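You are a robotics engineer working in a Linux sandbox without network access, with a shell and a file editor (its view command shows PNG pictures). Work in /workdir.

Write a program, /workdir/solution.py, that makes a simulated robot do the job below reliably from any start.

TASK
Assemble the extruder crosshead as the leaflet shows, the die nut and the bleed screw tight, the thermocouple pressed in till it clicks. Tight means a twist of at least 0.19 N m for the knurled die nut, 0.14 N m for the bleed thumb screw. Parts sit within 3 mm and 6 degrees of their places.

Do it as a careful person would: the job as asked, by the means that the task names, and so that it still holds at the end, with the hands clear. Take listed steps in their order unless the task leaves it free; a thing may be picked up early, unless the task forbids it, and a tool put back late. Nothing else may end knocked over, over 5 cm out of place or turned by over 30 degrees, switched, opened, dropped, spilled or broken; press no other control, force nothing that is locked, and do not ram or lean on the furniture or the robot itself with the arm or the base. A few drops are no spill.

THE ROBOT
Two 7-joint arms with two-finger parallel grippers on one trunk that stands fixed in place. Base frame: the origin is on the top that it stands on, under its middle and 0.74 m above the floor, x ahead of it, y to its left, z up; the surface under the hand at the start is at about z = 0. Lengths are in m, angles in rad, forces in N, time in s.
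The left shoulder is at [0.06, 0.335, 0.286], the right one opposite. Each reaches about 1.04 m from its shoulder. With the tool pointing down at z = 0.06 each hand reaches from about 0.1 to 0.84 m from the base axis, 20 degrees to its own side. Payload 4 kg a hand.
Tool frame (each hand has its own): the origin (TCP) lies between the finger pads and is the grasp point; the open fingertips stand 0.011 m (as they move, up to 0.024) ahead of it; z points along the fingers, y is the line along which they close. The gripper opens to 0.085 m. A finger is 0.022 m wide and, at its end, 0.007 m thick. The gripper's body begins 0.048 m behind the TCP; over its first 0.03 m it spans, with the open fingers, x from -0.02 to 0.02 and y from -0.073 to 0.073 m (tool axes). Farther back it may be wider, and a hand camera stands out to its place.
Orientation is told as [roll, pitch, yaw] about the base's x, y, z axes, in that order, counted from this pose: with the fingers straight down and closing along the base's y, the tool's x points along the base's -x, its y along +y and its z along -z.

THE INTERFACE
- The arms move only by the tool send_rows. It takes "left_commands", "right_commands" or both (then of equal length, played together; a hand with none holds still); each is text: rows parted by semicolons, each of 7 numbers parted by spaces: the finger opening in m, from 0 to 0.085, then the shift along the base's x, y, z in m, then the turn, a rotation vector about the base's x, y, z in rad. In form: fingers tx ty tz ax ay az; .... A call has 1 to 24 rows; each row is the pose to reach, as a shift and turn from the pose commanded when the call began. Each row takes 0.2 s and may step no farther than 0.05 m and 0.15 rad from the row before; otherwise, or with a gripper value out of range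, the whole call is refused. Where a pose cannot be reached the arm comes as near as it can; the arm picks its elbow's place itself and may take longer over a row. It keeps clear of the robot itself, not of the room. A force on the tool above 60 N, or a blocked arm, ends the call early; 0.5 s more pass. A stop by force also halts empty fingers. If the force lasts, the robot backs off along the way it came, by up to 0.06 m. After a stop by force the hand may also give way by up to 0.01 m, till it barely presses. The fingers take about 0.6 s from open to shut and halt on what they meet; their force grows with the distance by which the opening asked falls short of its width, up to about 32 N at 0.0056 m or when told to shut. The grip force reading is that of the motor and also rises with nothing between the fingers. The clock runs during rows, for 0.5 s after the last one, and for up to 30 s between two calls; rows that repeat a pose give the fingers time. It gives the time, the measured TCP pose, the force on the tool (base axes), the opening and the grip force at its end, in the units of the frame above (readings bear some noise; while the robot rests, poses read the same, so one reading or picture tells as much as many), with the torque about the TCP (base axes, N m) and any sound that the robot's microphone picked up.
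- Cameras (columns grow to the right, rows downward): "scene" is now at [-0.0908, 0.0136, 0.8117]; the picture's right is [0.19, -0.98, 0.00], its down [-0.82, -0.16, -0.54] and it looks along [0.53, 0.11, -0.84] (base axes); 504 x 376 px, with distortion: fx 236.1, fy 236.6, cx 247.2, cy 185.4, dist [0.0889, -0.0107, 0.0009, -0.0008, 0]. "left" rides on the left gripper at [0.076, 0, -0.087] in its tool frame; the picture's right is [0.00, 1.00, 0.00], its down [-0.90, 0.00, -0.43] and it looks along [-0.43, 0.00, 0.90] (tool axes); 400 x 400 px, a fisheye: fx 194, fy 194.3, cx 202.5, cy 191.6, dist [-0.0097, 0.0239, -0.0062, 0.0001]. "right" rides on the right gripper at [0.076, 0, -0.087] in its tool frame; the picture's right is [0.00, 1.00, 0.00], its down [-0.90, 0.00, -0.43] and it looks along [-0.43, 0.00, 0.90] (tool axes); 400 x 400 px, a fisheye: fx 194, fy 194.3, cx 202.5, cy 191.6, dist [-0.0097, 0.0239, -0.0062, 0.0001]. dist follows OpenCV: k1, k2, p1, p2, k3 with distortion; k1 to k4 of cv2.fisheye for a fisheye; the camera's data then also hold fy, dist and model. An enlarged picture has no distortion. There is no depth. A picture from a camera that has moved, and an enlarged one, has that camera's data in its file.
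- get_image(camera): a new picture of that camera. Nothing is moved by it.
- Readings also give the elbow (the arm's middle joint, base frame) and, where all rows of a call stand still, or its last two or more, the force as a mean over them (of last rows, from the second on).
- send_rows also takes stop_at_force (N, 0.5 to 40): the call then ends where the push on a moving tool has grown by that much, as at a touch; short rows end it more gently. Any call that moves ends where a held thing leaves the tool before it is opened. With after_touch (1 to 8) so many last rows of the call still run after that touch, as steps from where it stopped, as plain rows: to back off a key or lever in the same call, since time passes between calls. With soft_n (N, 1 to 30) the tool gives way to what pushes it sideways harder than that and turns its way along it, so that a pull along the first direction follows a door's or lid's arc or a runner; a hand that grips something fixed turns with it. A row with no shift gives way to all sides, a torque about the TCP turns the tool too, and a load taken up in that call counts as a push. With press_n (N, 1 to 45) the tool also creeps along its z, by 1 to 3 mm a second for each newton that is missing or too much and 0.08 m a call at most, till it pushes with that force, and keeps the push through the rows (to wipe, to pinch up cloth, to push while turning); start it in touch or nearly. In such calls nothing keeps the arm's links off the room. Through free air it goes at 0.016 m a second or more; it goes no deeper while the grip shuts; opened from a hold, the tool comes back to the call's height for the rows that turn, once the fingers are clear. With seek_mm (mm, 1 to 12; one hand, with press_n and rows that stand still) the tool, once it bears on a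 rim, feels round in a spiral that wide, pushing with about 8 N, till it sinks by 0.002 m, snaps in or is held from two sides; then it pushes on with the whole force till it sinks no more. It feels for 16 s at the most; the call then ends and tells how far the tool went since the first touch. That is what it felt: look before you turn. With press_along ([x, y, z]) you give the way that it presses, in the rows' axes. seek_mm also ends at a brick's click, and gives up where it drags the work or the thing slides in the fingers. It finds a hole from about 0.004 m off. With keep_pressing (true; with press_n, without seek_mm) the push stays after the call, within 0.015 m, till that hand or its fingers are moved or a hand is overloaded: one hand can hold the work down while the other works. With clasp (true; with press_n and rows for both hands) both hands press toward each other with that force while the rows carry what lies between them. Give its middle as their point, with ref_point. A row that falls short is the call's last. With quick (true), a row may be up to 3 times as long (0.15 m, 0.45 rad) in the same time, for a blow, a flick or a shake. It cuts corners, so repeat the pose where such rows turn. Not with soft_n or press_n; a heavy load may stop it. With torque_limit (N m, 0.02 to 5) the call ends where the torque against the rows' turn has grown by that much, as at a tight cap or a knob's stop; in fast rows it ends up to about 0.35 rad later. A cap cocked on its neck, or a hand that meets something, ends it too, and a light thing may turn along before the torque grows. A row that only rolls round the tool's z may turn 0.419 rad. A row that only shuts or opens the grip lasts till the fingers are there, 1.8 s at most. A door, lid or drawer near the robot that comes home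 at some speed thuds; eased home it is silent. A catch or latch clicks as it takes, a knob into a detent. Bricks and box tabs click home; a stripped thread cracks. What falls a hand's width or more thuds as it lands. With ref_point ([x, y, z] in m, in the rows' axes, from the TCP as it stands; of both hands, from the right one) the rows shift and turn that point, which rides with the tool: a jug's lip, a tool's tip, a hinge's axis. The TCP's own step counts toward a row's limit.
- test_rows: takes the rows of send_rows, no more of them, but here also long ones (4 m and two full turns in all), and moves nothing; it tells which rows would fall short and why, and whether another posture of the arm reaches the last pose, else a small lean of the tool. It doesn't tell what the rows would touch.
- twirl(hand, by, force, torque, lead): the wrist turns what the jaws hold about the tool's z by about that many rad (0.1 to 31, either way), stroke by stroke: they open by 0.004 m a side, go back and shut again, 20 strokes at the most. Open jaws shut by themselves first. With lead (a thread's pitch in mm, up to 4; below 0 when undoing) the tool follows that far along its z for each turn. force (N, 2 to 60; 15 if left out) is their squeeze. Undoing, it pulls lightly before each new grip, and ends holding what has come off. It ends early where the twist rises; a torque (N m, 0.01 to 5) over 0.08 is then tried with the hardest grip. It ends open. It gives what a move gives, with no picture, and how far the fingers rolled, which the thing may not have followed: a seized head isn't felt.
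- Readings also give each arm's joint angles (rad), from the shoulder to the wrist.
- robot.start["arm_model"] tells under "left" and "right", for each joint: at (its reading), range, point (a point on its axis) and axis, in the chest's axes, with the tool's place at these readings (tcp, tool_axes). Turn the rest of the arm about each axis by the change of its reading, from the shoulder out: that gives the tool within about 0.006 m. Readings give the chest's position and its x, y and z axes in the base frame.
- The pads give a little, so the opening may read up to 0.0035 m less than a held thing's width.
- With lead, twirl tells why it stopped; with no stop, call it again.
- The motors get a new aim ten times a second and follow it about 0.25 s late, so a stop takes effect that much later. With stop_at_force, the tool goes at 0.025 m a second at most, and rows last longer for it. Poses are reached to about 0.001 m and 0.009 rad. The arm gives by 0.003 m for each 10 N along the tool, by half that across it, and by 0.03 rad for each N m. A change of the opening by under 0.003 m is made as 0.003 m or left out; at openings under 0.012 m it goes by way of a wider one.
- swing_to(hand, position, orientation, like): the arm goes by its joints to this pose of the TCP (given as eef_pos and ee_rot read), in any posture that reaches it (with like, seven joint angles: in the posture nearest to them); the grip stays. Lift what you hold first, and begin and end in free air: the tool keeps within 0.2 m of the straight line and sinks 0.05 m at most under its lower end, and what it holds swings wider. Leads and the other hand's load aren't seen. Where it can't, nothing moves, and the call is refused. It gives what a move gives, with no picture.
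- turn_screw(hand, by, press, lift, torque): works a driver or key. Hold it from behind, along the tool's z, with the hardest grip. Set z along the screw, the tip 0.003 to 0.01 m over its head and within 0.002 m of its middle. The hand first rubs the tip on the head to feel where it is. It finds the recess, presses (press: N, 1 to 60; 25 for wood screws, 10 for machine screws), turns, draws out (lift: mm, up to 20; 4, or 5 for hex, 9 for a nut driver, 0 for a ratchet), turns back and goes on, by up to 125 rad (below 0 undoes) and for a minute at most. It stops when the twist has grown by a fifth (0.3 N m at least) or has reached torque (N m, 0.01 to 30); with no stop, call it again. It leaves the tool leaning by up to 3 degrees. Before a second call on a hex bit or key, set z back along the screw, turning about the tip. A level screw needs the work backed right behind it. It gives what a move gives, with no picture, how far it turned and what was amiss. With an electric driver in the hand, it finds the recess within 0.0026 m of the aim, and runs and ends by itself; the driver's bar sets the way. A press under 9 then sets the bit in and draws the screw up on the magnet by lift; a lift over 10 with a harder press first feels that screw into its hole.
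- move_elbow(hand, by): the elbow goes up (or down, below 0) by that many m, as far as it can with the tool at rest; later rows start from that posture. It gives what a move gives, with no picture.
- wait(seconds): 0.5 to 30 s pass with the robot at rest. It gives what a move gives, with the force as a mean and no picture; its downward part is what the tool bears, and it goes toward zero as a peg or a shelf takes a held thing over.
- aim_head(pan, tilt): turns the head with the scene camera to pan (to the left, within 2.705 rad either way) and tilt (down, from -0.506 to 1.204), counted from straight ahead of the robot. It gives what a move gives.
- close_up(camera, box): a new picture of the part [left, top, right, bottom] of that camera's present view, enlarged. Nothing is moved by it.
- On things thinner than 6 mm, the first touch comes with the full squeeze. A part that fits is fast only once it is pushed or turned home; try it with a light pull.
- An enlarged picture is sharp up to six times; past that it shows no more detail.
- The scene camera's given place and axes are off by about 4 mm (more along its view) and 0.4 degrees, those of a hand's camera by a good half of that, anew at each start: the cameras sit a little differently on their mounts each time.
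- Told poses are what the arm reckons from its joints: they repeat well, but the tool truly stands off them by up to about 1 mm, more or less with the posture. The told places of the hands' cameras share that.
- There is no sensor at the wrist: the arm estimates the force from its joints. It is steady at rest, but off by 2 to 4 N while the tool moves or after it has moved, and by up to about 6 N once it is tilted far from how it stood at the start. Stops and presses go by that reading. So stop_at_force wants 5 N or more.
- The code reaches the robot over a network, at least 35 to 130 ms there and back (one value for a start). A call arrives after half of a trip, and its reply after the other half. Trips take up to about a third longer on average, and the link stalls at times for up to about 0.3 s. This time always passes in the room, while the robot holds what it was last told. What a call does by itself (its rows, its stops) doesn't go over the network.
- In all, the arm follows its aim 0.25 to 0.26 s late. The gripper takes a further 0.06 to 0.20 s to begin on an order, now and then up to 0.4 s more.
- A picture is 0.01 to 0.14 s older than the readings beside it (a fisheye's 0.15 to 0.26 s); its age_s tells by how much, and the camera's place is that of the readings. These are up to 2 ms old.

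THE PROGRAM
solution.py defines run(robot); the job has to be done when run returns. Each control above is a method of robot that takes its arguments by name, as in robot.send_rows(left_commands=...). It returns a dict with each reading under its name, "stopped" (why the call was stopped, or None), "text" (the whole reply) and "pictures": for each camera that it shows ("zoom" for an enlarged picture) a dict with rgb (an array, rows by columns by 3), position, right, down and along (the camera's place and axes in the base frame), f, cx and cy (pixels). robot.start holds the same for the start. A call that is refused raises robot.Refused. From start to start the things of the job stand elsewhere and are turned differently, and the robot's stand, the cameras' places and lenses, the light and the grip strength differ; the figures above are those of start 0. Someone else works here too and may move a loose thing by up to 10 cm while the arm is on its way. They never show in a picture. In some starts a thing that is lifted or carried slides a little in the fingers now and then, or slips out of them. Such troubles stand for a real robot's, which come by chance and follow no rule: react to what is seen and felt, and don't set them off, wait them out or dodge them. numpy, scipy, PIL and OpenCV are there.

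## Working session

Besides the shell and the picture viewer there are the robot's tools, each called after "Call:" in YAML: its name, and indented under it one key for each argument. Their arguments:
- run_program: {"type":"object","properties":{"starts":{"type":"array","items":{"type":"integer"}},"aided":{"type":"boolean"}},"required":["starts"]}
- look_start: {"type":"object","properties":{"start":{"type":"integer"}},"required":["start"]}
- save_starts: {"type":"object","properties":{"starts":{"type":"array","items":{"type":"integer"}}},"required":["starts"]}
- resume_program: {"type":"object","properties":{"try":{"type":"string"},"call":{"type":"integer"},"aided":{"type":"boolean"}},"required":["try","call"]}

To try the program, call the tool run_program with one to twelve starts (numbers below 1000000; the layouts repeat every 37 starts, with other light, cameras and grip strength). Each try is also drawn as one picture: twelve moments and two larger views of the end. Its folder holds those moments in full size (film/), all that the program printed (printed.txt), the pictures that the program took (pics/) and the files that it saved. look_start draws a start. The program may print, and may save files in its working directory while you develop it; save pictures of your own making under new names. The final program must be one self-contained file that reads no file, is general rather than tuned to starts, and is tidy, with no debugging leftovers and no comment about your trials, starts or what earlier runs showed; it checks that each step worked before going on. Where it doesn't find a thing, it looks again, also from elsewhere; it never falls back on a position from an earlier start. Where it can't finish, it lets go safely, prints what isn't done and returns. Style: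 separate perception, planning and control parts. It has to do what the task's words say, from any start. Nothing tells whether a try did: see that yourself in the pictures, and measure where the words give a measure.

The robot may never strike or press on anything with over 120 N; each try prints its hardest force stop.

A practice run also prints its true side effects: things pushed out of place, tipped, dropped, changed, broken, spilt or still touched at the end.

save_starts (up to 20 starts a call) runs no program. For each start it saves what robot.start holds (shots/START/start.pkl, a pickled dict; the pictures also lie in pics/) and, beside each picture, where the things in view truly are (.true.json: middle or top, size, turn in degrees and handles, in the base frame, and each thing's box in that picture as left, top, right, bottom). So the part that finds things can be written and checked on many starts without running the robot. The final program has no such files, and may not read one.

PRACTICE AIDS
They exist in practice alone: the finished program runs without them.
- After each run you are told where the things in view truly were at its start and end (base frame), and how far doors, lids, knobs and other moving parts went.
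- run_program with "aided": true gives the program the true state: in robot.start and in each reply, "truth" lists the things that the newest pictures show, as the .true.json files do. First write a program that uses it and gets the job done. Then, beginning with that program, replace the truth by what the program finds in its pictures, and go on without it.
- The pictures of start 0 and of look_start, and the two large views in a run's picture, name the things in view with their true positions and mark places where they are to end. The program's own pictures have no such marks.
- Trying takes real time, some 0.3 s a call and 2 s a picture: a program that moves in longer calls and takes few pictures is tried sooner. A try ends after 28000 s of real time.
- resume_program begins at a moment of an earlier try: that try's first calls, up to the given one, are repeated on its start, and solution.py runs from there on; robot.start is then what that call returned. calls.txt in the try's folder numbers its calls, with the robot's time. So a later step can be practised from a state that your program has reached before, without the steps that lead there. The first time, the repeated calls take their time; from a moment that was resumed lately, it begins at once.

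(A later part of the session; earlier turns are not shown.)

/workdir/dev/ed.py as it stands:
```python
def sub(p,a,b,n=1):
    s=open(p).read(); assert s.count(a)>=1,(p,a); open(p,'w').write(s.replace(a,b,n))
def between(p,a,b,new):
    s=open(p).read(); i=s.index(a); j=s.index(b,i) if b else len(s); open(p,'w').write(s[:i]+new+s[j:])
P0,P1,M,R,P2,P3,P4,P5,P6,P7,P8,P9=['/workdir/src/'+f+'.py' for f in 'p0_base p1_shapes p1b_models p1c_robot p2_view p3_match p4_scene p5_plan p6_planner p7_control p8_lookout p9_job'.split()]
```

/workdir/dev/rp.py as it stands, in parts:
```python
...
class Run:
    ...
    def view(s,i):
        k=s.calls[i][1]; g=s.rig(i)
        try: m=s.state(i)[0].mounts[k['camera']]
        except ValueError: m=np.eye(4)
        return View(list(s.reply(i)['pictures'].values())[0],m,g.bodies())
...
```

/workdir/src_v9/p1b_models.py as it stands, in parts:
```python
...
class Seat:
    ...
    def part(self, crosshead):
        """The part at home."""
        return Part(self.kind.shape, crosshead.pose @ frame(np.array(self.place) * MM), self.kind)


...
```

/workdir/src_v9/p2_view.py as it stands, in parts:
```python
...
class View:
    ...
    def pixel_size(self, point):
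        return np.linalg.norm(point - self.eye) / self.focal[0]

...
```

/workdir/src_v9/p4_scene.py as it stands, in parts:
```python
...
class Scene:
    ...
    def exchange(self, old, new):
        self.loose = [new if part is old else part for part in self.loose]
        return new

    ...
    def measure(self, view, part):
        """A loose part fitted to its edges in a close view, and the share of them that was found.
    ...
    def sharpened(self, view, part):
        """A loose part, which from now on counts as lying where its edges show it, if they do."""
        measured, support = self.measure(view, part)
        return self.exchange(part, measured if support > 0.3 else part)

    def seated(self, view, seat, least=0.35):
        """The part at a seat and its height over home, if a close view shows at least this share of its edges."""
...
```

Call:
run_program:
  starts: [166,176,162,183,160,169,151,184,175,179,154,177]
  aided: true

```text
start 166: the program ran to its end; ended at 1147 s after 514 calls; force stops 0; side effects: none; picture: runs/019_start166/film.png
truly, at the start (base frame, m): cartridge heater middle [0.447, 0.228, 0.033], turned 166.0 degrees; cartridge heater middle [0.419, 0.306, 0.033], turned 67.0 degrees; cartridge heater middle [0.377, 0.256, 0.033], turned -16.0 degrees; cartridge heater middle [0.36, 0.13, 0.033], turned 95.0 degrees; screen slide middle [0.311, 0.477, 0.032], turned 82.0 degrees; flow cartridge middle [0.351, 0.016, 0.034], turned 116.0 degrees; guide tip middle [0.177, 0.038, 0.02], turned 118.0 degrees; die cup middle [0.174, -0.238, 0.017], turned 50.0 degrees; extrusion die middle [0.244, -0.296, 0.009], turned -46.0 degrees; thrust ring middle [0.302, -0.189, 0.005], turned 145.0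 degrees; knurled die nut middle [0.359, -0.074, 0.032], turned 64.0 degrees; yellow thermocouple middle [0.092, 0.199, 0.008], turned -150.0 degrees; bleed thumb screw middle [0.221, 0.347, 0.025], turned 145.0 degrees; leaflet middle [0.532, -0.065, 0.133], turned -92.0 degrees
truly, at the end (base frame, m): cartridge heater middle [0.215, -0.045, 0.059], turned 120.0 degrees; cartridge heater middle [0.285, -0.045, 0.059], turned 37.0 degrees; cartridge heater middle [0.285, 0.025, 0.059], turned -90.0 degrees; cartridge heater middle [0.215, 0.025, 0.059], turned 80.0 degrees; screen slide middle [0.25, 0.094, 0.054], turned 90.0 degrees; flow cartridge middle [0.25, -0.01, 0.06], turned 101.0 degrees; guide tip middle [0.249, -0.01, 0.095], turned 103.0 degrees; extrusion die middle [0.25, -0.01, 0.119], turned -32.0 degrees; thrust ring middle [0.25, -0.01, 0.121], turned 145.0 degrees; knurled die nut middle [0.25, -0.01, 0.101], turned 64.0 degrees; yellow thermocouple middle [0.25, 0.058, 0.07], turned -135.0 degrees; bleed thumb screw middle [0.25, -0.092, 0.059], turned 153.0 degrees
#184 Fitting the bleed screw: the bleed screw lies otherwise than it seemed.
#237 Fitting the bleed screw: the bleed screw cannot be put down as it sits in the fingers.
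#248 Fitting the bleed screw: the bleed screw lies otherwise than it seemed from afar.
cpu 149s mem 216MB

start 176: the program ran to its end; ended at 1309 s after 601 calls; force stops 0; side effects: none; picture: runs/019_start176/film.png
truly, at the start (base frame, m): cartridge heater middle [0.304, 0.29, 0.033], turned 73.0 degrees; cartridge heater middle [0.136, 0.266, 0.033], turned -104.0 degrees; cartridge heater middle [0.062, -0.111, 0.033], turned -34.0 degrees; cartridge heater middle [0.038, 0.149, 0.033], turned -61.0 degrees; screen slide middle [0.287, 0.219, 0.032], turned 160.0 degrees; flow cartridge middle [0.277, -0.036, 0.034], turned 117.0 degrees; guide tip middle [0.135, 0.221, 0.02], turned -56.0 degrees; die cup middle [0.35, -0.345, 0.017], turned 34.0 degrees; extrusion die middle [0.297, -0.266, 0.009], turned -103.0 degrees; thrust ring middle [0.35, -0.461, 0.005], turned 57.0 degrees; knurled die nut middle [0.101, -0.434, 0.032], turned -180.0 degrees; yellow thermocouple middle [0.323, 0.104, 0.008], turned 74.0 degrees; bleed thumb screw middle [0.171, 0.153, 0.025], turned -75.0 degrees; leaflet middle [0.483, 0.052, 0.133], turned -98.0 degrees
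truly, at the end (base frame, m): cartridge heater middle [0.235, -0.095, 0.059], turned 28.0 degrees; cartridge heater middle [0.165, -0.095, 0.059], turned -59.0 degrees; cartridge heater middle [0.165, -0.025, 0.059], turned -18.0 degrees; cartridge heater middle [0.235, -0.025, 0.059], turned -91.0 degrees; screen slide middle [0.2, 0.044, 0.054], turned 90.0 degrees; flow cartridge middle [0.2, -0.06, 0.06], turned 105.0 degrees; guide tip middle [0.2, -0.061, 0.095], turned -179.0 degrees; die cup middle [0.2, -0.06, 0.099], turned 34.0 degrees; extrusion die middle [0.2, -0.06, 0.119], turned -107.0 degrees; thrust ring middle [0.199, -0.059, 0.121], turned -170.0 degrees; knurled die nut middle [0.2, -0.06, 0.101], turned -148.0 degrees; yellow thermocouple middle [0.2, 0.008, 0.07], turned -136.0 degrees; bleed thumb screw middle [0.2, -0.142, 0.059], turned -15.0 degrees
#210 Fitting the bleed screw: the bleed screw lies otherwise than it seemed from afar.
#221 Fitting the bleed screw: the bleed screw lies otherwise than it seemed.
#229 Fitting the bleed screw: the bleed screw lies otherwise than it seemed.
#237 Fitting the bleed screw: the bleed screw lies otherwise than it seemed.
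#385 Fitting the guide tip: the guide tip lies otherwise than it seemed.
#394 Fitting the guide tip: the guide tip lies otherwise than it seemed.
#402 Fitting the guide tip: the guide tip lies otherwise than it seemed.
cpu 167s mem 228MB

start 162: the program ran to its end; ended at 1171 s after 541 calls; force stops 0; side effects: none; picture: runs/019_start162/film.png
truly, at the start (base frame, m): cartridge heater middle [0.122, 0.005, 0.033], turned -116.0 degrees; cartridge heater middle [0.382, 0.069, 0.033], turned -23.0 degrees; cartridge heater middle [0.036, 0.155, 0.033], turned -1.0 degrees; cartridge heater middle [0.4, 0.106, 0.033], turned 11.0 degrees; screen slide middle [0.386, 0.162, 0.032], turned 146.0 degrees; flow cartridge middle [0.27, -0.206, 0.034], turned 158.0 degrees; guide tip middle [0.325, 0.371, 0.02], turned 127.0 degrees; die cup middle [0.365, -0.111, 0.017], turned 80.0 degrees; extrusion die middle [0.235, -0.434, 0.009], turned -157.0 degrees; thrust ring middle [0.241, -0.503, 0.005], turned 170.0 degrees; knurled die nut middle [0.204, -0.305, 0.032], turned 40.0 degrees; yellow thermocouple middle [0.326, -0.036, 0.008], turned 104.0 degrees; bleed thumb screw middle [0.164, 0.043, 0.016], turned -71.0 degrees; leaflet middle [0.565, -0.059, 0.133], turned -84.0 degrees
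truly, at the end (base frame, m): cartridge heater middle [0.215, -0.025, 0.059], turned -131.0 degrees; cartridge heater middle [0.285, -0.026, 0.059], turned -38.0 degrees; cartridge heater middle [0.285, -0.096, 0.059], turned -68.0 degrees; cartridge heater middle [0.215, -0.095, 0.059], turned -17.0 degrees; screen slide middle [0.25, 0.044, 0.054], turned 90.0 degrees; flow cartridge middle [0.25, -0.06, 0.06], turned 158.0 degrees; guide tip middle [0.25, -0.06, 0.095], turned 47.0 degrees; die cup middle [0.25, -0.06, 0.099], turned 49.0 degrees; extrusion die middle [0.25, -0.061, 0.119], turned -111.0 degrees; thrust ring middle [0.25, -0.061, 0.121], turned -141.0 degrees; knurled die nut middle [0.25, -0.06, 0.101], turned 60.0 degrees; yellow thermocouple middle [0.25, 0.008, 0.07], turned 150.0 degrees; bleed thumb screw middle [0.25, -0.142, 0.059], turned 121.0 degrees
#182 Fitting the thermocouple: the thermocouple is not where it was thought to be.
#225 Fitting the bleed screw: the bleed screw lies otherwise than it seemed from afar.
#429 Fitting the thrust ring: the part has slipped out of the fingers.
#443 Fitting the thrust ring: the right arm was stopped on its way: stopped (right hand): the held thing left the tool; the commanded pose is now the measured one.
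cpu 146s mem 226MB

start 183: the program ran to its end; ended at 1048 s after 462 calls; force stops 0; side effects: none; picture: runs/019_start183/film.png
truly, at the start (base frame, m): cartridge heater middle [0.094, 0.074, 0.033], turned -104.0 degrees; cartridge heater middle [0.313, 0.187, 0.033], turned -25.0 degrees; cartridge heater middle [0.298, 0.104, 0.033], turned 176.0 degrees; cartridge heater middle [0.303, 0.141, 0.033], turned -141.0 degrees; screen slide middle [0.24, 0.442, 0.032], turned 17.0 degrees; flow cartridge middle [0.196, -0.247, 0.034], turned -105.0 degrees; guide tip middle [0.313, 0.05, 0.02], turned -107.0 degrees; die cup middle [0.017, -0.116, 0.017], turned 48.0 degrees; extrusion die middle [0.235, -0.143, 0.009], turned -81.0 degrees; thrust ring middle [0.027, -0.24, 0.005], turned 56.0 degrees; knurled die nut middle [0.257, -0.336, 0.032], turned -123.0 degrees; yellow thermocouple middle [0.114, 0.14, 0.008], turned 150.0 degrees; bleed thumb screw middle [0.308, 0.235, 0.016], turned -167.0 degrees; leaflet middle [0.495, 0.082, 0.133], turned -82.0 degrees
truly, at the end (base frame, m): cartridge heater middle [0.165, 0.075, 0.059], turned -120.0 degrees; cartridge heater middle [0.235, 0.005, 0.059], turned -24.0 degrees; cartridge heater middle [0.235, 0.075, 0.059], turned 176.0 degrees; cartridge heater middle [0.165, 0.005, 0.059], turned -126.0 degrees; screen slide middle [0.2, 0.144, 0.054], turned -90.0 degrees; flow cartridge middle [0.2, 0.04, 0.06], turned -90.0 degrees; guide tip middle [0.2, 0.04, 0.095], turned -122.0 degrees; extrusion die middle [0.199, 0.04, 0.119], turned -66.0 degrees; thrust ring middle [0.199, 0.04, 0.121], turned 146.0 degrees; knurled die nut middle [0.2, 0.04, 0.101],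 turned -167.0 degrees; yellow thermocouple middle [0.2, 0.108, 0.07], turned -52.0 degrees; bleed thumb screw middle [0.2, -0.042, 0.059], turned -23.0 degrees
#144 Fitting the thermocouple: the right arm has no clear way.
cpu 110s mem 222MB

start 160: the program ran to its end; ended at 1156 s after 481 calls; force stops 0; side effects: none; picture: runs/019_start160/film.png
truly, at the start (base frame, m): cartridge heater middle [0.133, -0.012, 0.033], turned 58.0 degrees; cartridge heater middle [0.033, -0.085, 0.033], turned -89.0 degrees; cartridge heater middle [0.118, 0.232, 0.033], turned 38.0 degrees; cartridge heater middle [0.235, 0.137, 0.033], turned -2.0 degrees; screen slide middle [0.271, 0.25, 0.032], turned 57.0 degrees; flow cartridge middle [0.218, -0.506, 0.034], turned -74.0 degrees; guide tip middle [0.256, -0.045, 0.02], turned 83.0 degrees; die cup middle [0.018, -0.448, 0.017], turned 79.0 degrees; extrusion die middle [0.156, -0.356, 0.009], turned 66.0 degrees; thrust ring middle [0.028, -0.186, 0.005], turned -148.0 degrees; knurled die nut middle [0.267, -0.145, 0.032], turned 111.0 degrees; bleed thumb screw middle [0.085, -0.018, 0.016], turned -34.0 degrees; leaflet middle [0.426, -0.098, 0.133], turned -91.0 degrees
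truly, at the end (base frame, m): cartridge heater middle [0.185, -0.125, 0.059], turned 12.0 degrees; cartridge heater middle [0.115, -0.124, 0.059], turned -74.0 degrees; cartridge heater middle [0.185, -0.196, 0.059], turned 68.0 degrees; cartridge heater middle [0.115, -0.195, 0.059], turned 13.0 degrees; screen slide middle [0.15, -0.056, 0.054], turned 90.0 degrees; flow cartridge middle [0.15, -0.16, 0.06], turned 45.0 degrees; guide tip middle [0.15, -0.16, 0.095], turned 68.0 degrees; die cup middle [0.151, -0.16, 0.099], turned -131.0 degrees; extrusion die middle [0.151, -0.16, 0.119], turned 36.0 degrees; thrust ring middle [0.151, -0.16, 0.121], turned -134.0 degrees; knurled die nut middle [0.15, -0.16, 0.101], turned 100.0 degrees; yellow thermocouple middle [0.15, -0.092, 0.07], turned 97.0 degrees; bleed thumb screw middle [0.15, -0.242, 0.059], turned 27.0 degrees
#155 Fitting the thermocouple: the right arm has no clear way.
#288 Fitting the flow cartridge: the flow cartridge lies otherwise than it seemed from afar.
#299 Fitting the flow cartridge: the flow cartridge is not where it was thought to be.
cpu 134s mem 226MB

start 169: the program ran to its end; ended at 1023 s after 465 calls; force stops 0; side effects: none; picture: runs/019_start169/film.png
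truly, at the start (base frame, m): cartridge heater middle [0.942, -0.063, 0.033], turned -115.0 degrees; cartridge heater middle [0.644, 0.19, 0.033], turned -65.0 degrees; cartridge heater middle [0.777, -0.044, 0.033], turned 54.0 degrees; cartridge heater middle [0.671, -0.072, 0.033], turned -167.0 degrees; screen slide middle [0.747, 0.218, 0.032], turned 8.0 degrees; flow cartridge middle [0.612, -0.05, 0.034], turned 166.0 degrees; guide tip middle [0.551, -0.027, 0.02], turned 48.0 degrees; die cup middle [0.271, 0.198, 0.017], turned -126.0 degrees; extrusion die middle [0.504, 0.182, 0.009], turned -55.0 degrees; thrust ring middle [0.42, 0.167, 0.005], turned -58.0 degrees; knurled die nut middle [0.214, -0.003, 0.032], turned 41.0 degrees; yellow thermocouple middle [0.715, -0.05, 0.008], turned -97.0 degrees; bleed thumb screw middle [0.727, 0.144, 0.016], turned 2.0 degrees; leaflet middle [0.557, -0.204, 0.133], turned 179.0 degrees
truly, at the end (base frame, m): cartridge heater middle [0.505, 0.015, 0.059], turned -134.0 degrees; cartridge heater middle [0.575, 0.015, 0.059], turned -104.0 degrees; cartridge heater middle [0.504, 0.085, 0.059], turned 43.0 degrees; cartridge heater middle [0.574, 0.085, 0.059], turned -137.0 degrees; screen slide middle [0.644, 0.05, 0.054], turned 0.0 degrees; flow cartridge middle [0.54, 0.05, 0.06], turned 180.0 degrees; die cup middle [0.54, 0.049, 0.099], turned -154.0 degrees; extrusion die middle [0.54, 0.049, 0.119], turned -68.0 degrees; thrust ring middle [0.541, 0.049, 0.121], turned -73.0 degrees; knurled die nut middle [0.54, 0.05, 0.101], turned 4.0 degrees; yellow thermocouple middle [0.608, 0.05, 0.07], turned 150.0 degrees; bleed thumb screw middle [0.458, 0.05, 0.059], turned -25.0 degrees
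#390 Fitting the die nut: the right arm was stopped on its way: stopped (right hand): the held thing left the tool; the commanded pose is now the measured one.
cpu 127s mem 207MB

start 151: the program ran to its end; ended at 1028 s after 453 calls; force stops 0; side effects: none; picture: runs/019_start151/film.png
truly, at the start (base frame, m): cartridge heater middle [0.29, 0.322, 0.033], turned 9.0 degrees; cartridge heater middle [0.267, 0.185, 0.033], turned -32.0 degrees; cartridge heater middle [0.316, 0.197, 0.033], turned 146.0 degrees; cartridge heater middle [-0.001, 0.412, 0.033], turned 96.0 degrees; screen slide middle [0.121, 0.493, 0.032], turned 100.0 degrees; flow cartridge middle [0.157, -0.034, 0.034], turned 49.0 degrees; guide tip middle [0.292, 0.251, 0.02], turned 23.0 degrees; die cup middle [0.141, 0.034, 0.017], turned -26.0 degrees; extrusion die middle [0.195, 0.045, 0.009], turned -85.0 degrees; thrust ring middle [0.1, -0.145, 0.005], turned -113.0 degrees; knurled die nut middle [0.093, 0.165, 0.032], turned -9.0 degrees; yellow thermocouple middle [0.316, 0.523, 0.008], turned -109.0 degrees; bleed thumb screw middle [0.081, 0.577, 0.016], turned -122.0 degrees; leaflet middle [0.485, 0.325, 0.133], turned -101.0 degrees
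truly, at the end (base frame, m): cartridge heater middle [0.165, 0.155, 0.059], turned 25.0 degrees; cartridge heater middle [0.165, 0.225, 0.059], turned -32.0 degrees; cartridge heater middle [0.235, 0.225, 0.059], turned 162.0 degrees; cartridge heater middle [0.236, 0.155, 0.059], turned 20.0 degrees; screen slide middle [0.2, 0.294, 0.054], turned 89.0 degrees; flow cartridge middle [0.2, 0.19, 0.06], turned 46.0 degrees; guide tip middle [0.2, 0.19, 0.095], turned 23.0 degrees; die cup middle [0.201, 0.19, 0.099], turned -26.0 degrees; extrusion die middle [0.201, 0.19, 0.119], turned -85.0 degrees; thrust ring middle [0.201, 0.19, 0.121], turned -98.0 degrees; knurled die nut middle [0.2, 0.19, 0.101], turned -20.0 degrees; yellow thermocouple middle [0.2, 0.258, 0.07], turned -31.0 degrees; bleed thumb screw middle [0.2, 0.108, 0.059], turned 108.0 degrees
cpu 125s mem 211MB

start 184: the program ran to its end; ended at 1113 s after 477 calls; force stops 0; side effects: none; picture: runs/019_start184/film.png
truly, at the start (base frame, m): cartridge heater middle [0.286, -0.024, 0.033], turned -9.0 degrees; cartridge heater middle [0.093, 0.008, 0.033], turned -137.0 degrees; cartridge heater middle [0.128, -0.134, 0.033], turned -51.0 degrees; cartridge heater middle [0.266, 0.25, 0.033], turned 126.0 degrees; screen slide middle [0.278, -0.123, 0.032], turned 59.0 degrees; flow cartridge middle [0.182, -0.453, 0.034], turned -36.0 degrees; guide tip middle [0.277, -0.192, 0.02], turned 7.0 degrees; die cup middle [0.158, -0.541, 0.017], turned -84.0 degrees; extrusion die middle [0.049, -0.608, 0.009], turned 39.0 degrees; thrust ring middle [0.07, -0.226, 0.005], turned -91.0 degrees; knurled die nut middle [0.048, -0.502, 0.032], turned 134.0 degrees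; yellow thermocouple middle [0.062, -0.141, 0.008], turned 163.0 degrees; bleed thumb screw middle [0.271, 0.124, 0.016], turned -47.0 degrees; leaflet middle [0.461, -0.084, 0.133], turned -85.0 degrees
truly, at the end (base frame, m): cartridge heater middle [0.235, -0.175, 0.059], turned -25.0 degrees; cartridge heater middle [0.165, -0.245, 0.059], turned -107.0 degrees; cartridge heater middle [0.165, -0.175, 0.059], turned -49.0 degrees; cartridge heater middle [0.235, -0.245, 0.059], turned 6.0 degrees; screen slide middle [0.2, -0.106, 0.054], turned 90.0 degrees; guide tip middle [0.2, -0.21, 0.095], turned -8.0 degrees; extrusion die middle [0.2, -0.21, 0.119], turned 99.0 degrees; thrust ring middle [0.199, -0.21, 0.121], turned -77.0 degrees; knurled die nut middle [0.2, -0.21, 0.101], turned -133.0 degrees; yellow thermocouple middle [0.2, -0.142, 0.07], turned 2.0 degrees; bleed thumb screw middle [0.2, -0.292, 0.059], turned -102.0 degrees
#145 Fitting the thermocouple: the left arm has no clear way.
#145 Fitting the thermocouple: the left arm has no clear way.
#147 Fitting the thermocouple: the right arm has no clear way.
cpu 141s mem 219MB

start 175: the program ran to its end; ended at 1021 s after 464 calls; force stops 0; side effects: none; picture: runs/019_start175/film.png
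truly, at the start (base frame, m): cartridge heater middle [0.379, 0.189, 0.033], turned 14.0 degrees; cartridge heater middle [0.147, -0.148, 0.033], turned -117.0 degrees; cartridge heater middle [0.271, 0.39, 0.033], turned 103.0 degrees; cartridge heater middle [0.093, 0.249, 0.033], turned -49.0 degrees; screen slide middle [0.348, 0.142, 0.032], turned -55.0 degrees; flow cartridge middle [0.178, -0.48, 0.034], turned 138.0 degrees; guide tip middle [0.178, 0.353, 0.02], turned 80.0 degrees; die cup middle [0.183, -0.228, 0.017], turned 31.0 degrees; extrusion die middle [0.332, -0.094, 0.009], turned -43.0 degrees; thrust ring middle [0.097, -0.245, 0.005], turned -54.0 degrees; knurled die nut middle [0.308, -0.256, 0.032], turned -2.0 degrees; yellow thermocouple middle [0.434, 0.235, 0.008], turned 151.0 degrees; bleed thumb screw middle [0.201, 0.093, 0.016], turned 34.0 degrees; leaflet middle [0.563, -0.05, 0.133], turned -76.0 degrees
truly, at the end (base frame, m): cartridge heater middle [0.285, -0.026, 0.059], turned -15.0 degrees; cartridge heater middle [0.215, -0.025, 0.059], turned -102.0 degrees; cartridge heater middle [0.285, -0.096, 0.059], turned -2.0 degrees; cartridge heater middle [0.215, -0.095, 0.059], turned -4.0 degrees; screen slide middle [0.25, 0.044, 0.054], turned -90.0 degrees; guide tip middle [0.25, -0.06, 0.095], turned 65.0 degrees; extrusion die middle [0.25, -0.061, 0.119], turned -44.0 degrees; thrust ring middle [0.25, -0.06, 0.121], turned -23.0 degrees; knurled die nut middle [0.25, -0.06, 0.101], turned 3.0 degrees; yellow thermocouple middle [0.25, 0.008, 0.07], turned 3.0 degrees; bleed thumb screw middle [0.25, -0.142, 0.059], turned -27.0 degrees
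cpu 107s mem 220MB

start 179: the program ran to its end; ended at 1131 s after 504 calls; force stops 0; side effects: none; picture: runs/019_start179/film.png
truly, at the start (base frame, m): cartridge heater middle [0.697, -0.058, 0.033], turned -92.0 degrees; cartridge heater middle [0.756, 0.206, 0.033], turned 92.0 degrees; cartridge heater middle [0.943, -0.054, 0.033], turned -78.0 degrees; cartridge heater middle [0.731, 0.16, 0.033], turned -72.0 degrees; screen slide middle [0.575, 0.121, 0.032], turned 104.0 degrees; flow cartridge middle [0.32, -0.047, 0.034], turned -89.0 degrees; guide tip middle [0.789, -0.083, 0.02], turned 41.0 degrees; die cup middle [0.406, -0.07, 0.017], turned 73.0 degrees; extrusion die middle [0.329, 0.133, 0.009], turned -56.0 degrees; thrust ring middle [0.129, -0.01, 0.005], turned -166.0 degrees; knurled die nut middle [0.195, -0.136, 0.032], turned -179.0 degrees; yellow thermocouple middle [0.533, -0.059, 0.008], turned -98.0 degrees; bleed thumb screw middle [0.64, -0.024, 0.016], turned -54.0 degrees; leaflet middle [0.538, -0.244, 0.133], turned -171.0 degrees
truly, at the end (base frame, m): cartridge heater middle [0.575, 0.085, 0.059], turned -61.0 degrees; cartridge heater middle [0.504, 0.086, 0.059], turned 77.0 degrees; cartridge heater middle [0.505, 0.015, 0.059], turned 5.0 degrees; cartridge heater middle [0.575, 0.015, 0.059], turned -102.0 degrees; screen slide middle [0.644, 0.05, 0.054], turned 180.0 degrees; flow cartridge middle [0.54, 0.05, 0.06], turned -59.0 degrees; die cup middle [0.54, 0.05, 0.099], turned 73.0 degrees; extrusion die middle [0.54, 0.049, 0.119], turned -71.0 degrees; thrust ring middle [0.54, 0.049, 0.121], turned -91.0 degrees; knurled die nut middle [0.54, 0.05, 0.101], turned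 -131.0 degrees; yellow thermocouple middle [0.608, 0.05, 0.07], turned 162.0 degrees; bleed thumb screw middle [0.458, 0.05, 0.059], turned 33.0 degrees
#109 Fitting the cartridge heater: the right arm was stopped on its way: stopped (right hand): the held thing left the tool; the commanded pose is now the measured one.
#123 Fitting the cartridge heater: the right arm was stopped on its way: stopped (right hand): the held thing left the tool; the commanded pose is now the measured one.
#181 Fitting the thermocouple: the right arm was stopped on its way: stopped (right hand): the held thing left the tool; the commanded pose is now the measured one.
#225 Fitting the bleed screw: the fingers shut to 0.0 mm on the bleed screw.
cpu 156s mem 217MB

start 154: the program ran to its end; ended at 1136 s after 514 calls; force stops 0; side effects: none; picture: runs/019_start154/film.png
truly, at the start (base frame, m): cartridge heater middle [0.047, 0.137, 0.033], turned 113.0 degrees; cartridge heater middle [0.035, 0.414, 0.033], turned -92.0 degrees; cartridge heater middle [0.211, 0.262, 0.033], turned -34.0 degrees; cartridge heater middle [0.323, 0.14, 0.033], turned -85.0 degrees; screen slide middle [0.271, 0.533, 0.032], turned -17.0 degrees; flow cartridge middle [0.155, -0.264, 0.034], turned 111.0 degrees; guide tip middle [0.324, 0.233, 0.02], turned -118.0 degrees; die cup middle [-0.008, -0.216, 0.017], turned -171.0 degrees; extrusion die middle [0.197, -0.113, 0.009], turned -74.0 degrees; thrust ring middle [0.13, -0.148, 0.005], turned 158.0 degrees; knurled die nut middle [0.23, -0.189, 0.032], turned -172.0 degrees; yellow thermocouple middle [0.107, 0.158, 0.008], turned -151.0 degrees; bleed thumb screw middle [0.304, 0.273, 0.016], turned 93.0 degrees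; leaflet middle [0.485, 0.032, 0.133], turned -97.0 degrees
truly, at the end (base frame, m): cartridge heater middle [0.165, 0.055, 0.059], turned 99.0 degrees; cartridge heater middle [0.234, 0.054, 0.059], turned -138.0 degrees; cartridge heater middle [0.235, 0.124, 0.059], turned -49.0 degrees; cartridge heater middle [0.165, 0.125, 0.059], turned -70.0 degrees; screen slide middle [0.2, 0.194, 0.054], turned -90.0 degrees; guide tip middle [0.2, 0.09, 0.095], turned -103.0 degrees; extrusion die middle [0.2, 0.089, 0.119], turned -58.0 degrees; thrust ring middle [0.2, 0.089, 0.121], turned -172.0 degrees; knurled die nut middle [0.2, 0.09, 0.101], turned -157.0 degrees; yellow thermocouple middle [0.2, 0.158, 0.07], turned -31.0 degrees; bleed thumb screw middle [0.2, 0.008, 0.059], turned 51.0 degrees
#371 Fitting the die cup: the left arm has no clear way.
cpu 146s mem 212MB

start 177: the program ran to its end; ended at 1246 s after 567 calls; force stops 0; side effects: none; picture: runs/019_start177/film.png
truly, at the start (base frame, m): cartridge heater middle [0.406, 0.222, 0.033], turned -118.0 degrees; cartridge heater middle [0.121, 0.066, 0.033], turned -54.0 degrees; cartridge heater middle [0.339, 0.024, 0.033], turned -83.0 degrees; cartridge heater middle [0.169, -0.112, 0.033], turned -123.0 degrees; screen slide middle [0.185, 0.421, 0.032], turned 65.0 degrees; flow cartridge middle [0.275, -0.346, 0.034], turned 170.0 degrees; guide tip middle [0.125, 0.18, 0.02], turned -85.0 degrees; die cup middle [0.174, -0.21, 0.017], turned 165.0 degrees; extrusion die middle [0.357, -0.422, 0.009], turned -102.0 degrees; thrust ring middle [0.213, -0.267, 0.005], turned 92.0 degrees; knurled die nut middle [0.041, -0.116, 0.032], turned 150.0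 degrees; yellow thermocouple middle [0.205, 0.1, 0.008], turned -173.0 degrees; bleed thumb screw middle [0.17, -0.033, 0.016], turned -49.0 degrees; leaflet middle [0.528, -0.081, 0.133], turned -74.0 degrees
truly, at the end (base frame, m): cartridge heater middle [0.285, -0.095, 0.059], turned -163.0 degrees; cartridge heater middle [0.215, -0.095, 0.059], turned -23.0 degrees; cartridge heater middle [0.285, -0.025, 0.059], turned -99.0 degrees; cartridge heater middle [0.215, -0.025, 0.059], turned -107.0 degrees; screen slide middle [0.25, 0.044, 0.054], turned -90.0 degrees; flow cartridge middle [0.25, -0.06, 0.06], turned -145.0 degrees; guide tip middle [0.25, -0.06, 0.095], turned -115.0 degrees; die cup middle [0.25, -0.06, 0.099], turned -180.0 degrees; extrusion die middle [0.25, -0.06, 0.119], turned -41.0 degrees; thrust ring middle [0.251, -0.06, 0.121], turned 106.0 degrees; knurled die nut middle [0.25, -0.06, 0.101], turned -179.0 degrees; yellow thermocouple middle [0.25, 0.008, 0.07], turned -61.0 degrees; bleed thumb screw middle [0.25, -0.142, 0.059], turned 17.0 degrees
#207 Fitting the thermocouple: the thermocouple cannot be put down as it sits in the fingers.
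#226 Fitting the thermocouple: the fingers shut to 0.0 mm on the thermocouple.
#288 Fitting the bleed screw: the bleed screw is not where it was thought to be.
cpu 169s mem 211MB
```

```bash
cd /workdir/runs; grep -n "measure \|PRINT\|=====\|take \|leg" 019_start176/log.txt | grep -v "so far" | awk -F: '$1>0' | grep -i "screw\|scre\|tip" | cut -c1-260 | head -70
```

```text
203:===== screen slide #129 cpu 51s mem 205MB
339:===== bleed screw #207 cpu 65s mem 207MB
340:    leg 2.2s scre[161 150  39] t0 q1.93 left pitch 15 w26 lvl 19 lean 15 cost 2.8 to seat
345:    measure 0.3s scre[169 153  22] t6 q1.93 [  9.8   2.5 -17.1]/[-1.  -6.8 -0. ] sup 1.00
346:PRINT Fitting the bleed screw: the bleed screw lies otherwise than it seemed from afar.
347:    leg 0.7s scre[169 153  22] t6 q1.93 right pitch 15 w26 lvl 21 lean 8 cost 4.1 to seat
355:    measure 0.2s scre[170 153  29] t10 q1.93 [-2.6 -0.3  6.9]/[-0.6 16.8  0.2] sup 0.81
360:    measure 0.5s scre[169 153  23] t13 q1.93 [ 5.7  0.5 -4.8]/[  1.8 -23.1   0.1] sup 0.62
362:PRINT Fitting the bleed screw: the bleed screw lies otherwise than it seemed.
363:    leg 0.8s scre[169 153  23] t13 q1.93 right pitch 15 w26 lvl 20 lean 4 cost 3.3 to seat
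368:    measure 0.3s scre[170 153  29] t9 q1.30 [-4.7 -2.6  7.4]/[-4.9  8.6  0. ] sup 1.00
373:    measure 0.9s scre[170 152  24] t11 q1.30 [ 6.1  1.7 -3.9]/[  7.8 -19.9  -0. ] sup 0.62
375:PRINT Fitting the bleed screw: the bleed screw lies otherwise than it seemed.
376:    leg 0.9s scre[170 152  24] t11 q1.30 right pitch 15 w26 lvl 22 lean 3 cost 2.4 to seat
381:    measure 0.3s scre[170 153  29] t9 q1.30 [-4.7 -0.   6. ]/[-4.8 21.  -0.3] sup 1.00
386:    measure 0.9s scre[169 154  23] t13 q1.30 [ 6.1  0.6 -4.7]/[  0.9 -23.2  -0.4] sup 0.64
388:PRINT Fitting the bleed screw: the bleed screw lies otherwise than it seemed.
389:    leg 1.1s scre[169 154  23] t13 q1.30 right pitch 15 w26 lvl 22 lean 2 cost 2.5 to seat
394:    measure 0.3s scre[169 153  20] t10 q1.30 [-1.4  0.2 -2.3]/[ 2.6  3.2 -0.1] sup 0.97
399:    measure 0.6s scre[170 153  23] t12 q1.30 [ 1.9 -0.3  2.7]/[-0.2 -2.1  0.1] sup 0.69
585:===== guide tip #350 cpu 102s mem 216MB
586:    leg 1.6s tip[133 221  20] t0 q2.16 left pitch 60 w16 lvl 16 lean 60 cost 6.2 to tip[320  30   8] t88 q0.00
595:    measure 0.2s tip[134 221  20] t0 q2.16 [ 1.7  0.5 -0. ]/[ 0. -0.  0.] sup 0.79
601:    measure 0.3s tip[135 221  20] t0 q2.16 [ 0.6 -0.4  0.1]/[-0.  0. -0.] sup 0.72
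620:    leg 1.1s tip[320  30   8] t88 q1.00 left pitch 60 w16 lvl 16 lean 28 cost 3.8 to tip[320 -90  20] t0 q0.00
624:    measure 0.1s tip[322  31   8] t87 q2.28 [ 1.4  4.5 38.8]/[170.8  -0.   -6.1] sup 0.72
630:    measure 0.3s tip[321  29   8] t85 q2.28 [ 2.2 -1.4 38.8]/[-173.7   -0.2   10.4] sup 0.81
632:PRINT Fitting the guide tip: the guide tip lies otherwise than it seemed.
633:    leg 1.0s tip[321  29   8] t85 q2.28 left pitch 60 w16 lvl 16 lean 25 cost 4.6 to tip[320 -90  20] t0 q0.00
639:    measure 0.2s tip[320  31   8] t87 q2.28 [ 2.4 -2.6 38.7]/[-176.     0.1   10.6] sup 0.78
644:    measure 0.3s tip[321  29   8] t85 q2.28 [ 2.2  0.  38.9]/[176.   -0.1 -10.7] sup 0.78
646:PRINT Fitting the guide tip: the guide tip lies otherwise than it seemed.
647:    leg 1.1s tip[321  29   8] t85 q2.28 left pitch 60 w16 lvl 16 lean 25 cost 4.6 to tip[320 -90  20] t0 q0.00
652:    measure 0.1s tip[320  31   8] t87 q2.28 [ 2.5 -3.  38. ]/[-174.8    0.2   10.6] sup 0.63
657:    measure 0.2s tip[321  29   8] t85 q2.28 [ 2.1  0.2 38. ]/[174.9  -0.2 -10.7] sup 0.76
659:PRINT Fitting the guide tip: the guide tip lies otherwise than it seemed.
660:    leg 0.9s tip[321  29   8] t85 q2.28 left pitch 60 w16 lvl 16 lean 25 cost 4.6 to tip[320 -90  20] t0 q0.00
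665:    measure 0.1s tip[321  29   8] t84 q2.28 [ 0.  -0.6 -0.1]/[-0.7 -0.1  0.1] sup 0.77
669:    measure 0.2s tip[321  29   8] t84 q2.28 [ 0.2 -0.3  0.1]/[ 0.4 -0.6 -0. ] sup 0.84
687:    leg 0.2s tip[319 -90  20] t0 q1.00 left pitch 0 w16 lvl 23 lean 0 cost 2.8 to seat
693:    measure 0.1s tip[320 -88  20] t0 q2.37 [-0.4  0.1 -0. ]/[0. 0. 0.] sup 0.86
697:    measure 0.1s tip[320 -88  20] t0 q2.37 [-0.4  0.   0.2]/[ 0. -0. -0.] sup 0.80
```

View /workdir/runs/019_start176/film.png

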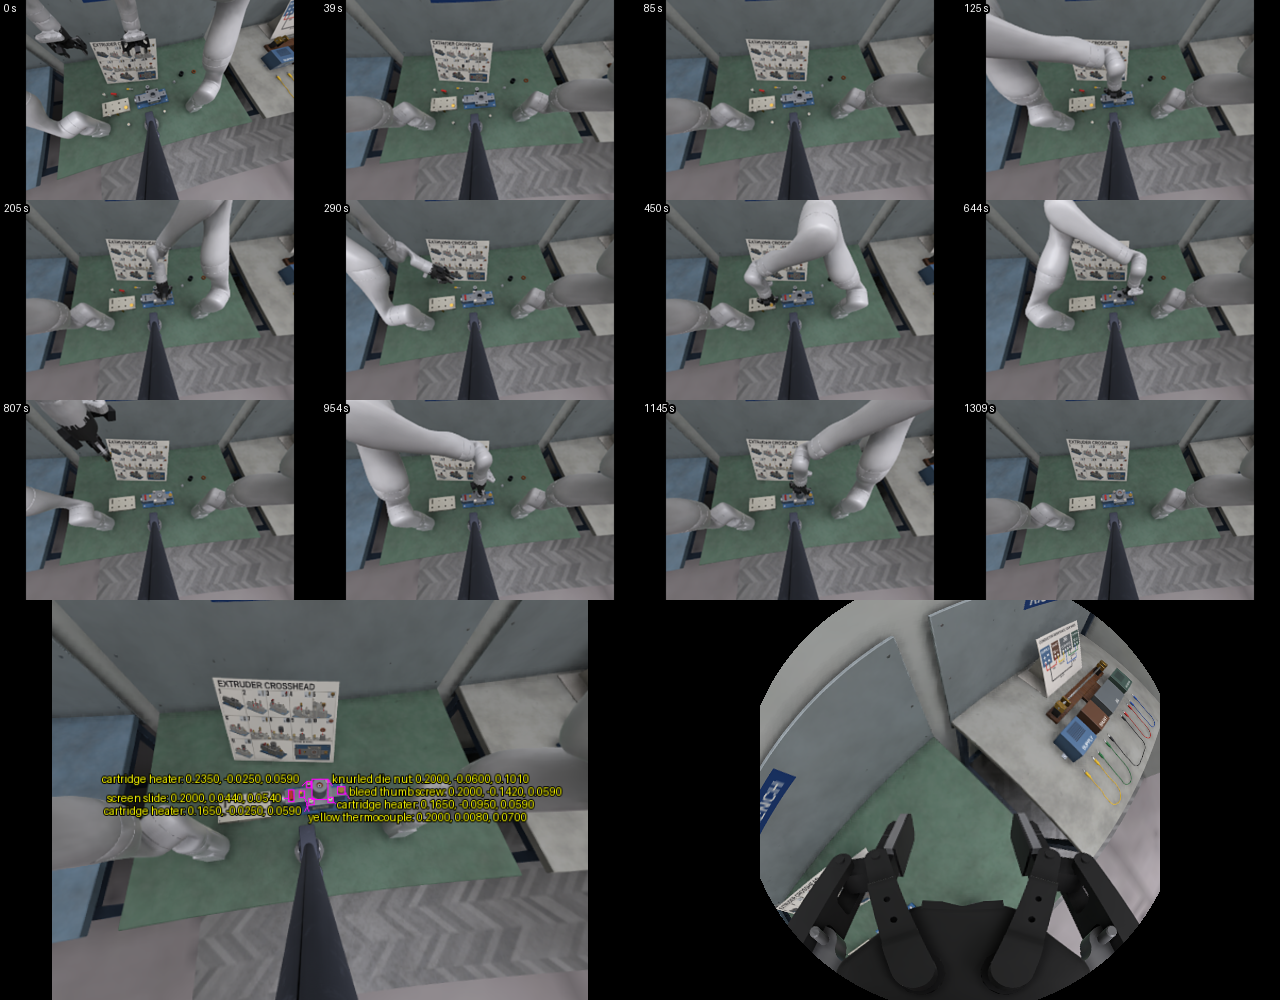

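```bash
cd /workdir/dev; python3 - <<'EOF'
from ed import *
between(P4,'''    def sharpened(''','''    def seated(''','''    def sharpened(self, view, part):
        """A loose part, which from now on counts as lying where its edges show it, if they do, unless
        a finer view has shown it at much the same place."""
        measured, support = self.measure(view, part)
        finer = part.grain < 0.6 * view.pixel_size(part.middle)
        if support < 0.3 or (finer and np.linalg.norm(measured.middle - part.middle) < 0.01):
            return part
        return self.exchange(part, measured)

''')
EOF
cd ../runs; for s in 184 183 160 154; do echo "--- $s"; grep -B7 -A2 "no clear way" 019_start$s/log.txt | cut -c1-200 | head -34; done
```

```text
--- 184
  #143 265.5 send_rows l  [ 199.5 -106.6   90. ] w48.4 F [-0.1  0.8  0.4] q [ 1.62  0.66  0.54  1.79 -0.45  0.82 -2.42]
  #144 267.5 send_rows l  [ 199.4 -106.4  168.6] w48.4 F [1.1 1.  0. ] q [ 1.66  0.54  0.61  1.7  -0.35  1.02 -2.5 ]
  #145 close_up {'camera': 'left', 'box': [126, 107, 271, 252]}
    measure_crosshead 0.1s [ 0.2 -0.3 -0.3]/[-0.1 -0.  -0. ]
    measure_seated 0.2s screen slide [ 0.  -0.  -1.6]/[ 0.1  0.2 -0. ] sup 0.78
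===== thermocouple #145 cpu 54s mem 201MB
    leg 0.8s ther[  61 -140    8] t92 q2.11 left pitch 45 w14 lvl 33 lean 48 cost 5.1 to seat
PRINT Fitting the thermocouple: the left arm has no clear way.
    leg 0.7s ther[  61 -140    8] t92 q2.11 left pitch 45 w14 lvl 33 lean 48 cost 6.0 to seat
PRINT Fitting the thermocouple: the left arm has no clear way.
    leg 0.6s ther[  61 -140    8] t92 q2.11 right pitch 45 w14 lvl 39 lean 48 cost 6.3 to seat
  #146 280.7 swing_to l  [490.8 193.9 394.7] w48.4 F [-0.3  0.4 -1.7] q [ 0.02  0.    0.03 -0.   -0.01  0.01  0.01]
  #147 284.5 swing_to l  [309.5 538.2 610.2] w48.4 F [-0.1 -0.2 -0.4] q [-0.01  0.    0.   -0.   -0.01  0.    0.01]
PRINT Fitting the thermocouple: the right arm has no clear way.
    leg 0.8s ther[  61 -140    8] t92 q2.11 left pitch 45 w14 lvl 33 lean 48 cost 6.8 to seat
  #148 293.9 swing_to l  [ 403.2  201.5 1117.7] w48.4 F [ 2.2  0.7 -4.4] q [ 0.13 -0.    0.1   0.01  0.03 -0.01 -0.  ]
--- 183
  #142 close_up {'camera': 'left', 'box': [123, 58, 285, 220]}
    measure_crosshead 0.1s [-0.3 -0.2  0.4]/[-0.  -0.   0.1]
    measure_seated 0.1s screen slide [-0.   0.1 -0.3]/[-0.3 -0.1  0. ] sup 0.80
===== thermocouple #142 cpu 42s mem 203MB
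    leg 0.4s ther[113 140   8] t92 q2.16 right pitch 45 w14 lvl 33 lean 48 cost 6.0 to seat
  #143 250.7 swing_to l  [406.4 275.6 348.3] w48.3 F [ 1.5 -0.2 -1.7] q [ 0.07 -0.    0.09 -0.   -0.01  0.    0.01]
  #144 253.2 swing_to l  [309.3 538.3 610. ] w48.3 F [ 3.8 -0.4 -1.5] q [ 0.03 -0.    0.02  0.    0.01  0.   -0.  ]
PRINT Fitting the thermocouple: the right arm has no clear way.
    leg 0.4s ther[113 140   8] t92 q2.16 right pitch 60 w14 lvl 37 lean 33 cost 5.5 to seat
  #145 262.4 swing_to l  [530.6 724.1 595.1] w48.3 F [ 1.5  0.3 -0.2] q [ 0.03 -0.    0.06  0.   -0.03 -0.    0.01]
--- 160
  #153 292.2 send_rows r  [150.3 -56.2  90. ] w48.3 F [-0.7  0.7  1.4] q [ 1.21  0.36 -0.05  2.32  0.05  0.47  0.26]
  #154 294.4 send_rows r  [150.  -56.5 168.1] w48.3 F [-0.4  1.   0.8] q [ 1.18  0.16 -0.08  2.2   0.02  0.78  0.29]
  #155 close_up {'camera': 'right', 'box': [128, 107, 271, 250]}
    measure_crosshead 0.1s [ 0.6 -0.3 -0.2]/[-0. -0. -0.]
    measure_seated 0.2s screen slide [ 0.1  0.1 -1.2]/[-0.3  0.6 -0.1] sup 0.69
===== thermocouple #155 cpu 50s mem 206MB
    leg 1.0s ther[-106   24    8] t92 q1.94 right pitch 60 w14 lvl 37 lean 33 cost 6.0 to seat
PRINT Fitting the thermocouple: the right arm has no clear way.
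    leg 0.6s ther[-106   24    8] t92 q1.94 right pitch 60 w14 lvl 37 lean 33 cost 6.2 to seat
  #156 302.4 swing_to l  [529.9 723.7 595.6] w25.5 F [ 0.8 -1.1  0.3] q [ 0.02 -0.01  0.06  0.01 -0.04 -0.    0.02]
--- 154
  #367 close_up {'camera': 'left', 'box': [152, 125, 260, 234]}
    measure 0.3s cup[  -9 -217   17] t0 q2.07 [ 1.   0.2 -0.2]/[-0. -0.  0.] sup 0.83
  #368 780.7 send_rows l {'stop_at_force': 10} [ -11.9 -215.5   37. ] w50.3 F [-1.7  0.2  2.4] q [ 1.6   0.93 -0.44  1.46  0.76  0.97  1.03]
  #369 782.1 send_rows l  [ -11.8 -215.4   36.9] w37.4 F [-1.9  0.   2.1] q [ 1.6   0.93 -0.44  1.46  0.76  0.97  1.03]
  #370 784.3 send_rows l  [ -11.9 -215.5  138.7] w37.4 F [-0.9  1.1 -1.5] q [ 1.57  0.79 -0.51  1.38  0.67  1.17  1.14]
  #371 close_up {'camera': 'left', 'box': [107, 111, 307, 311]}
    measure_held 0.2s [ 0.   0.  -0.2]/[ 0.2  0.  -0. ] sup 0.88
PRINT Fitting the die cup: the left arm has no clear way.
  #372 793.2 swing_to r  [ 530.  -724.5  595.2] w24.6 F [ 0.4 -1.6 -1.4] q [ 0.02 -0.    0.06  0.   -0.04 -0.    0.02]
  #373 796.0 swing_to l  [ -27.5 -270.1  370.2] w37.4 F [-2.6  0.8 -2.7] q [ 0.01 -0.01  0.05  0.01 -0.03 -0.01  0.01]
```

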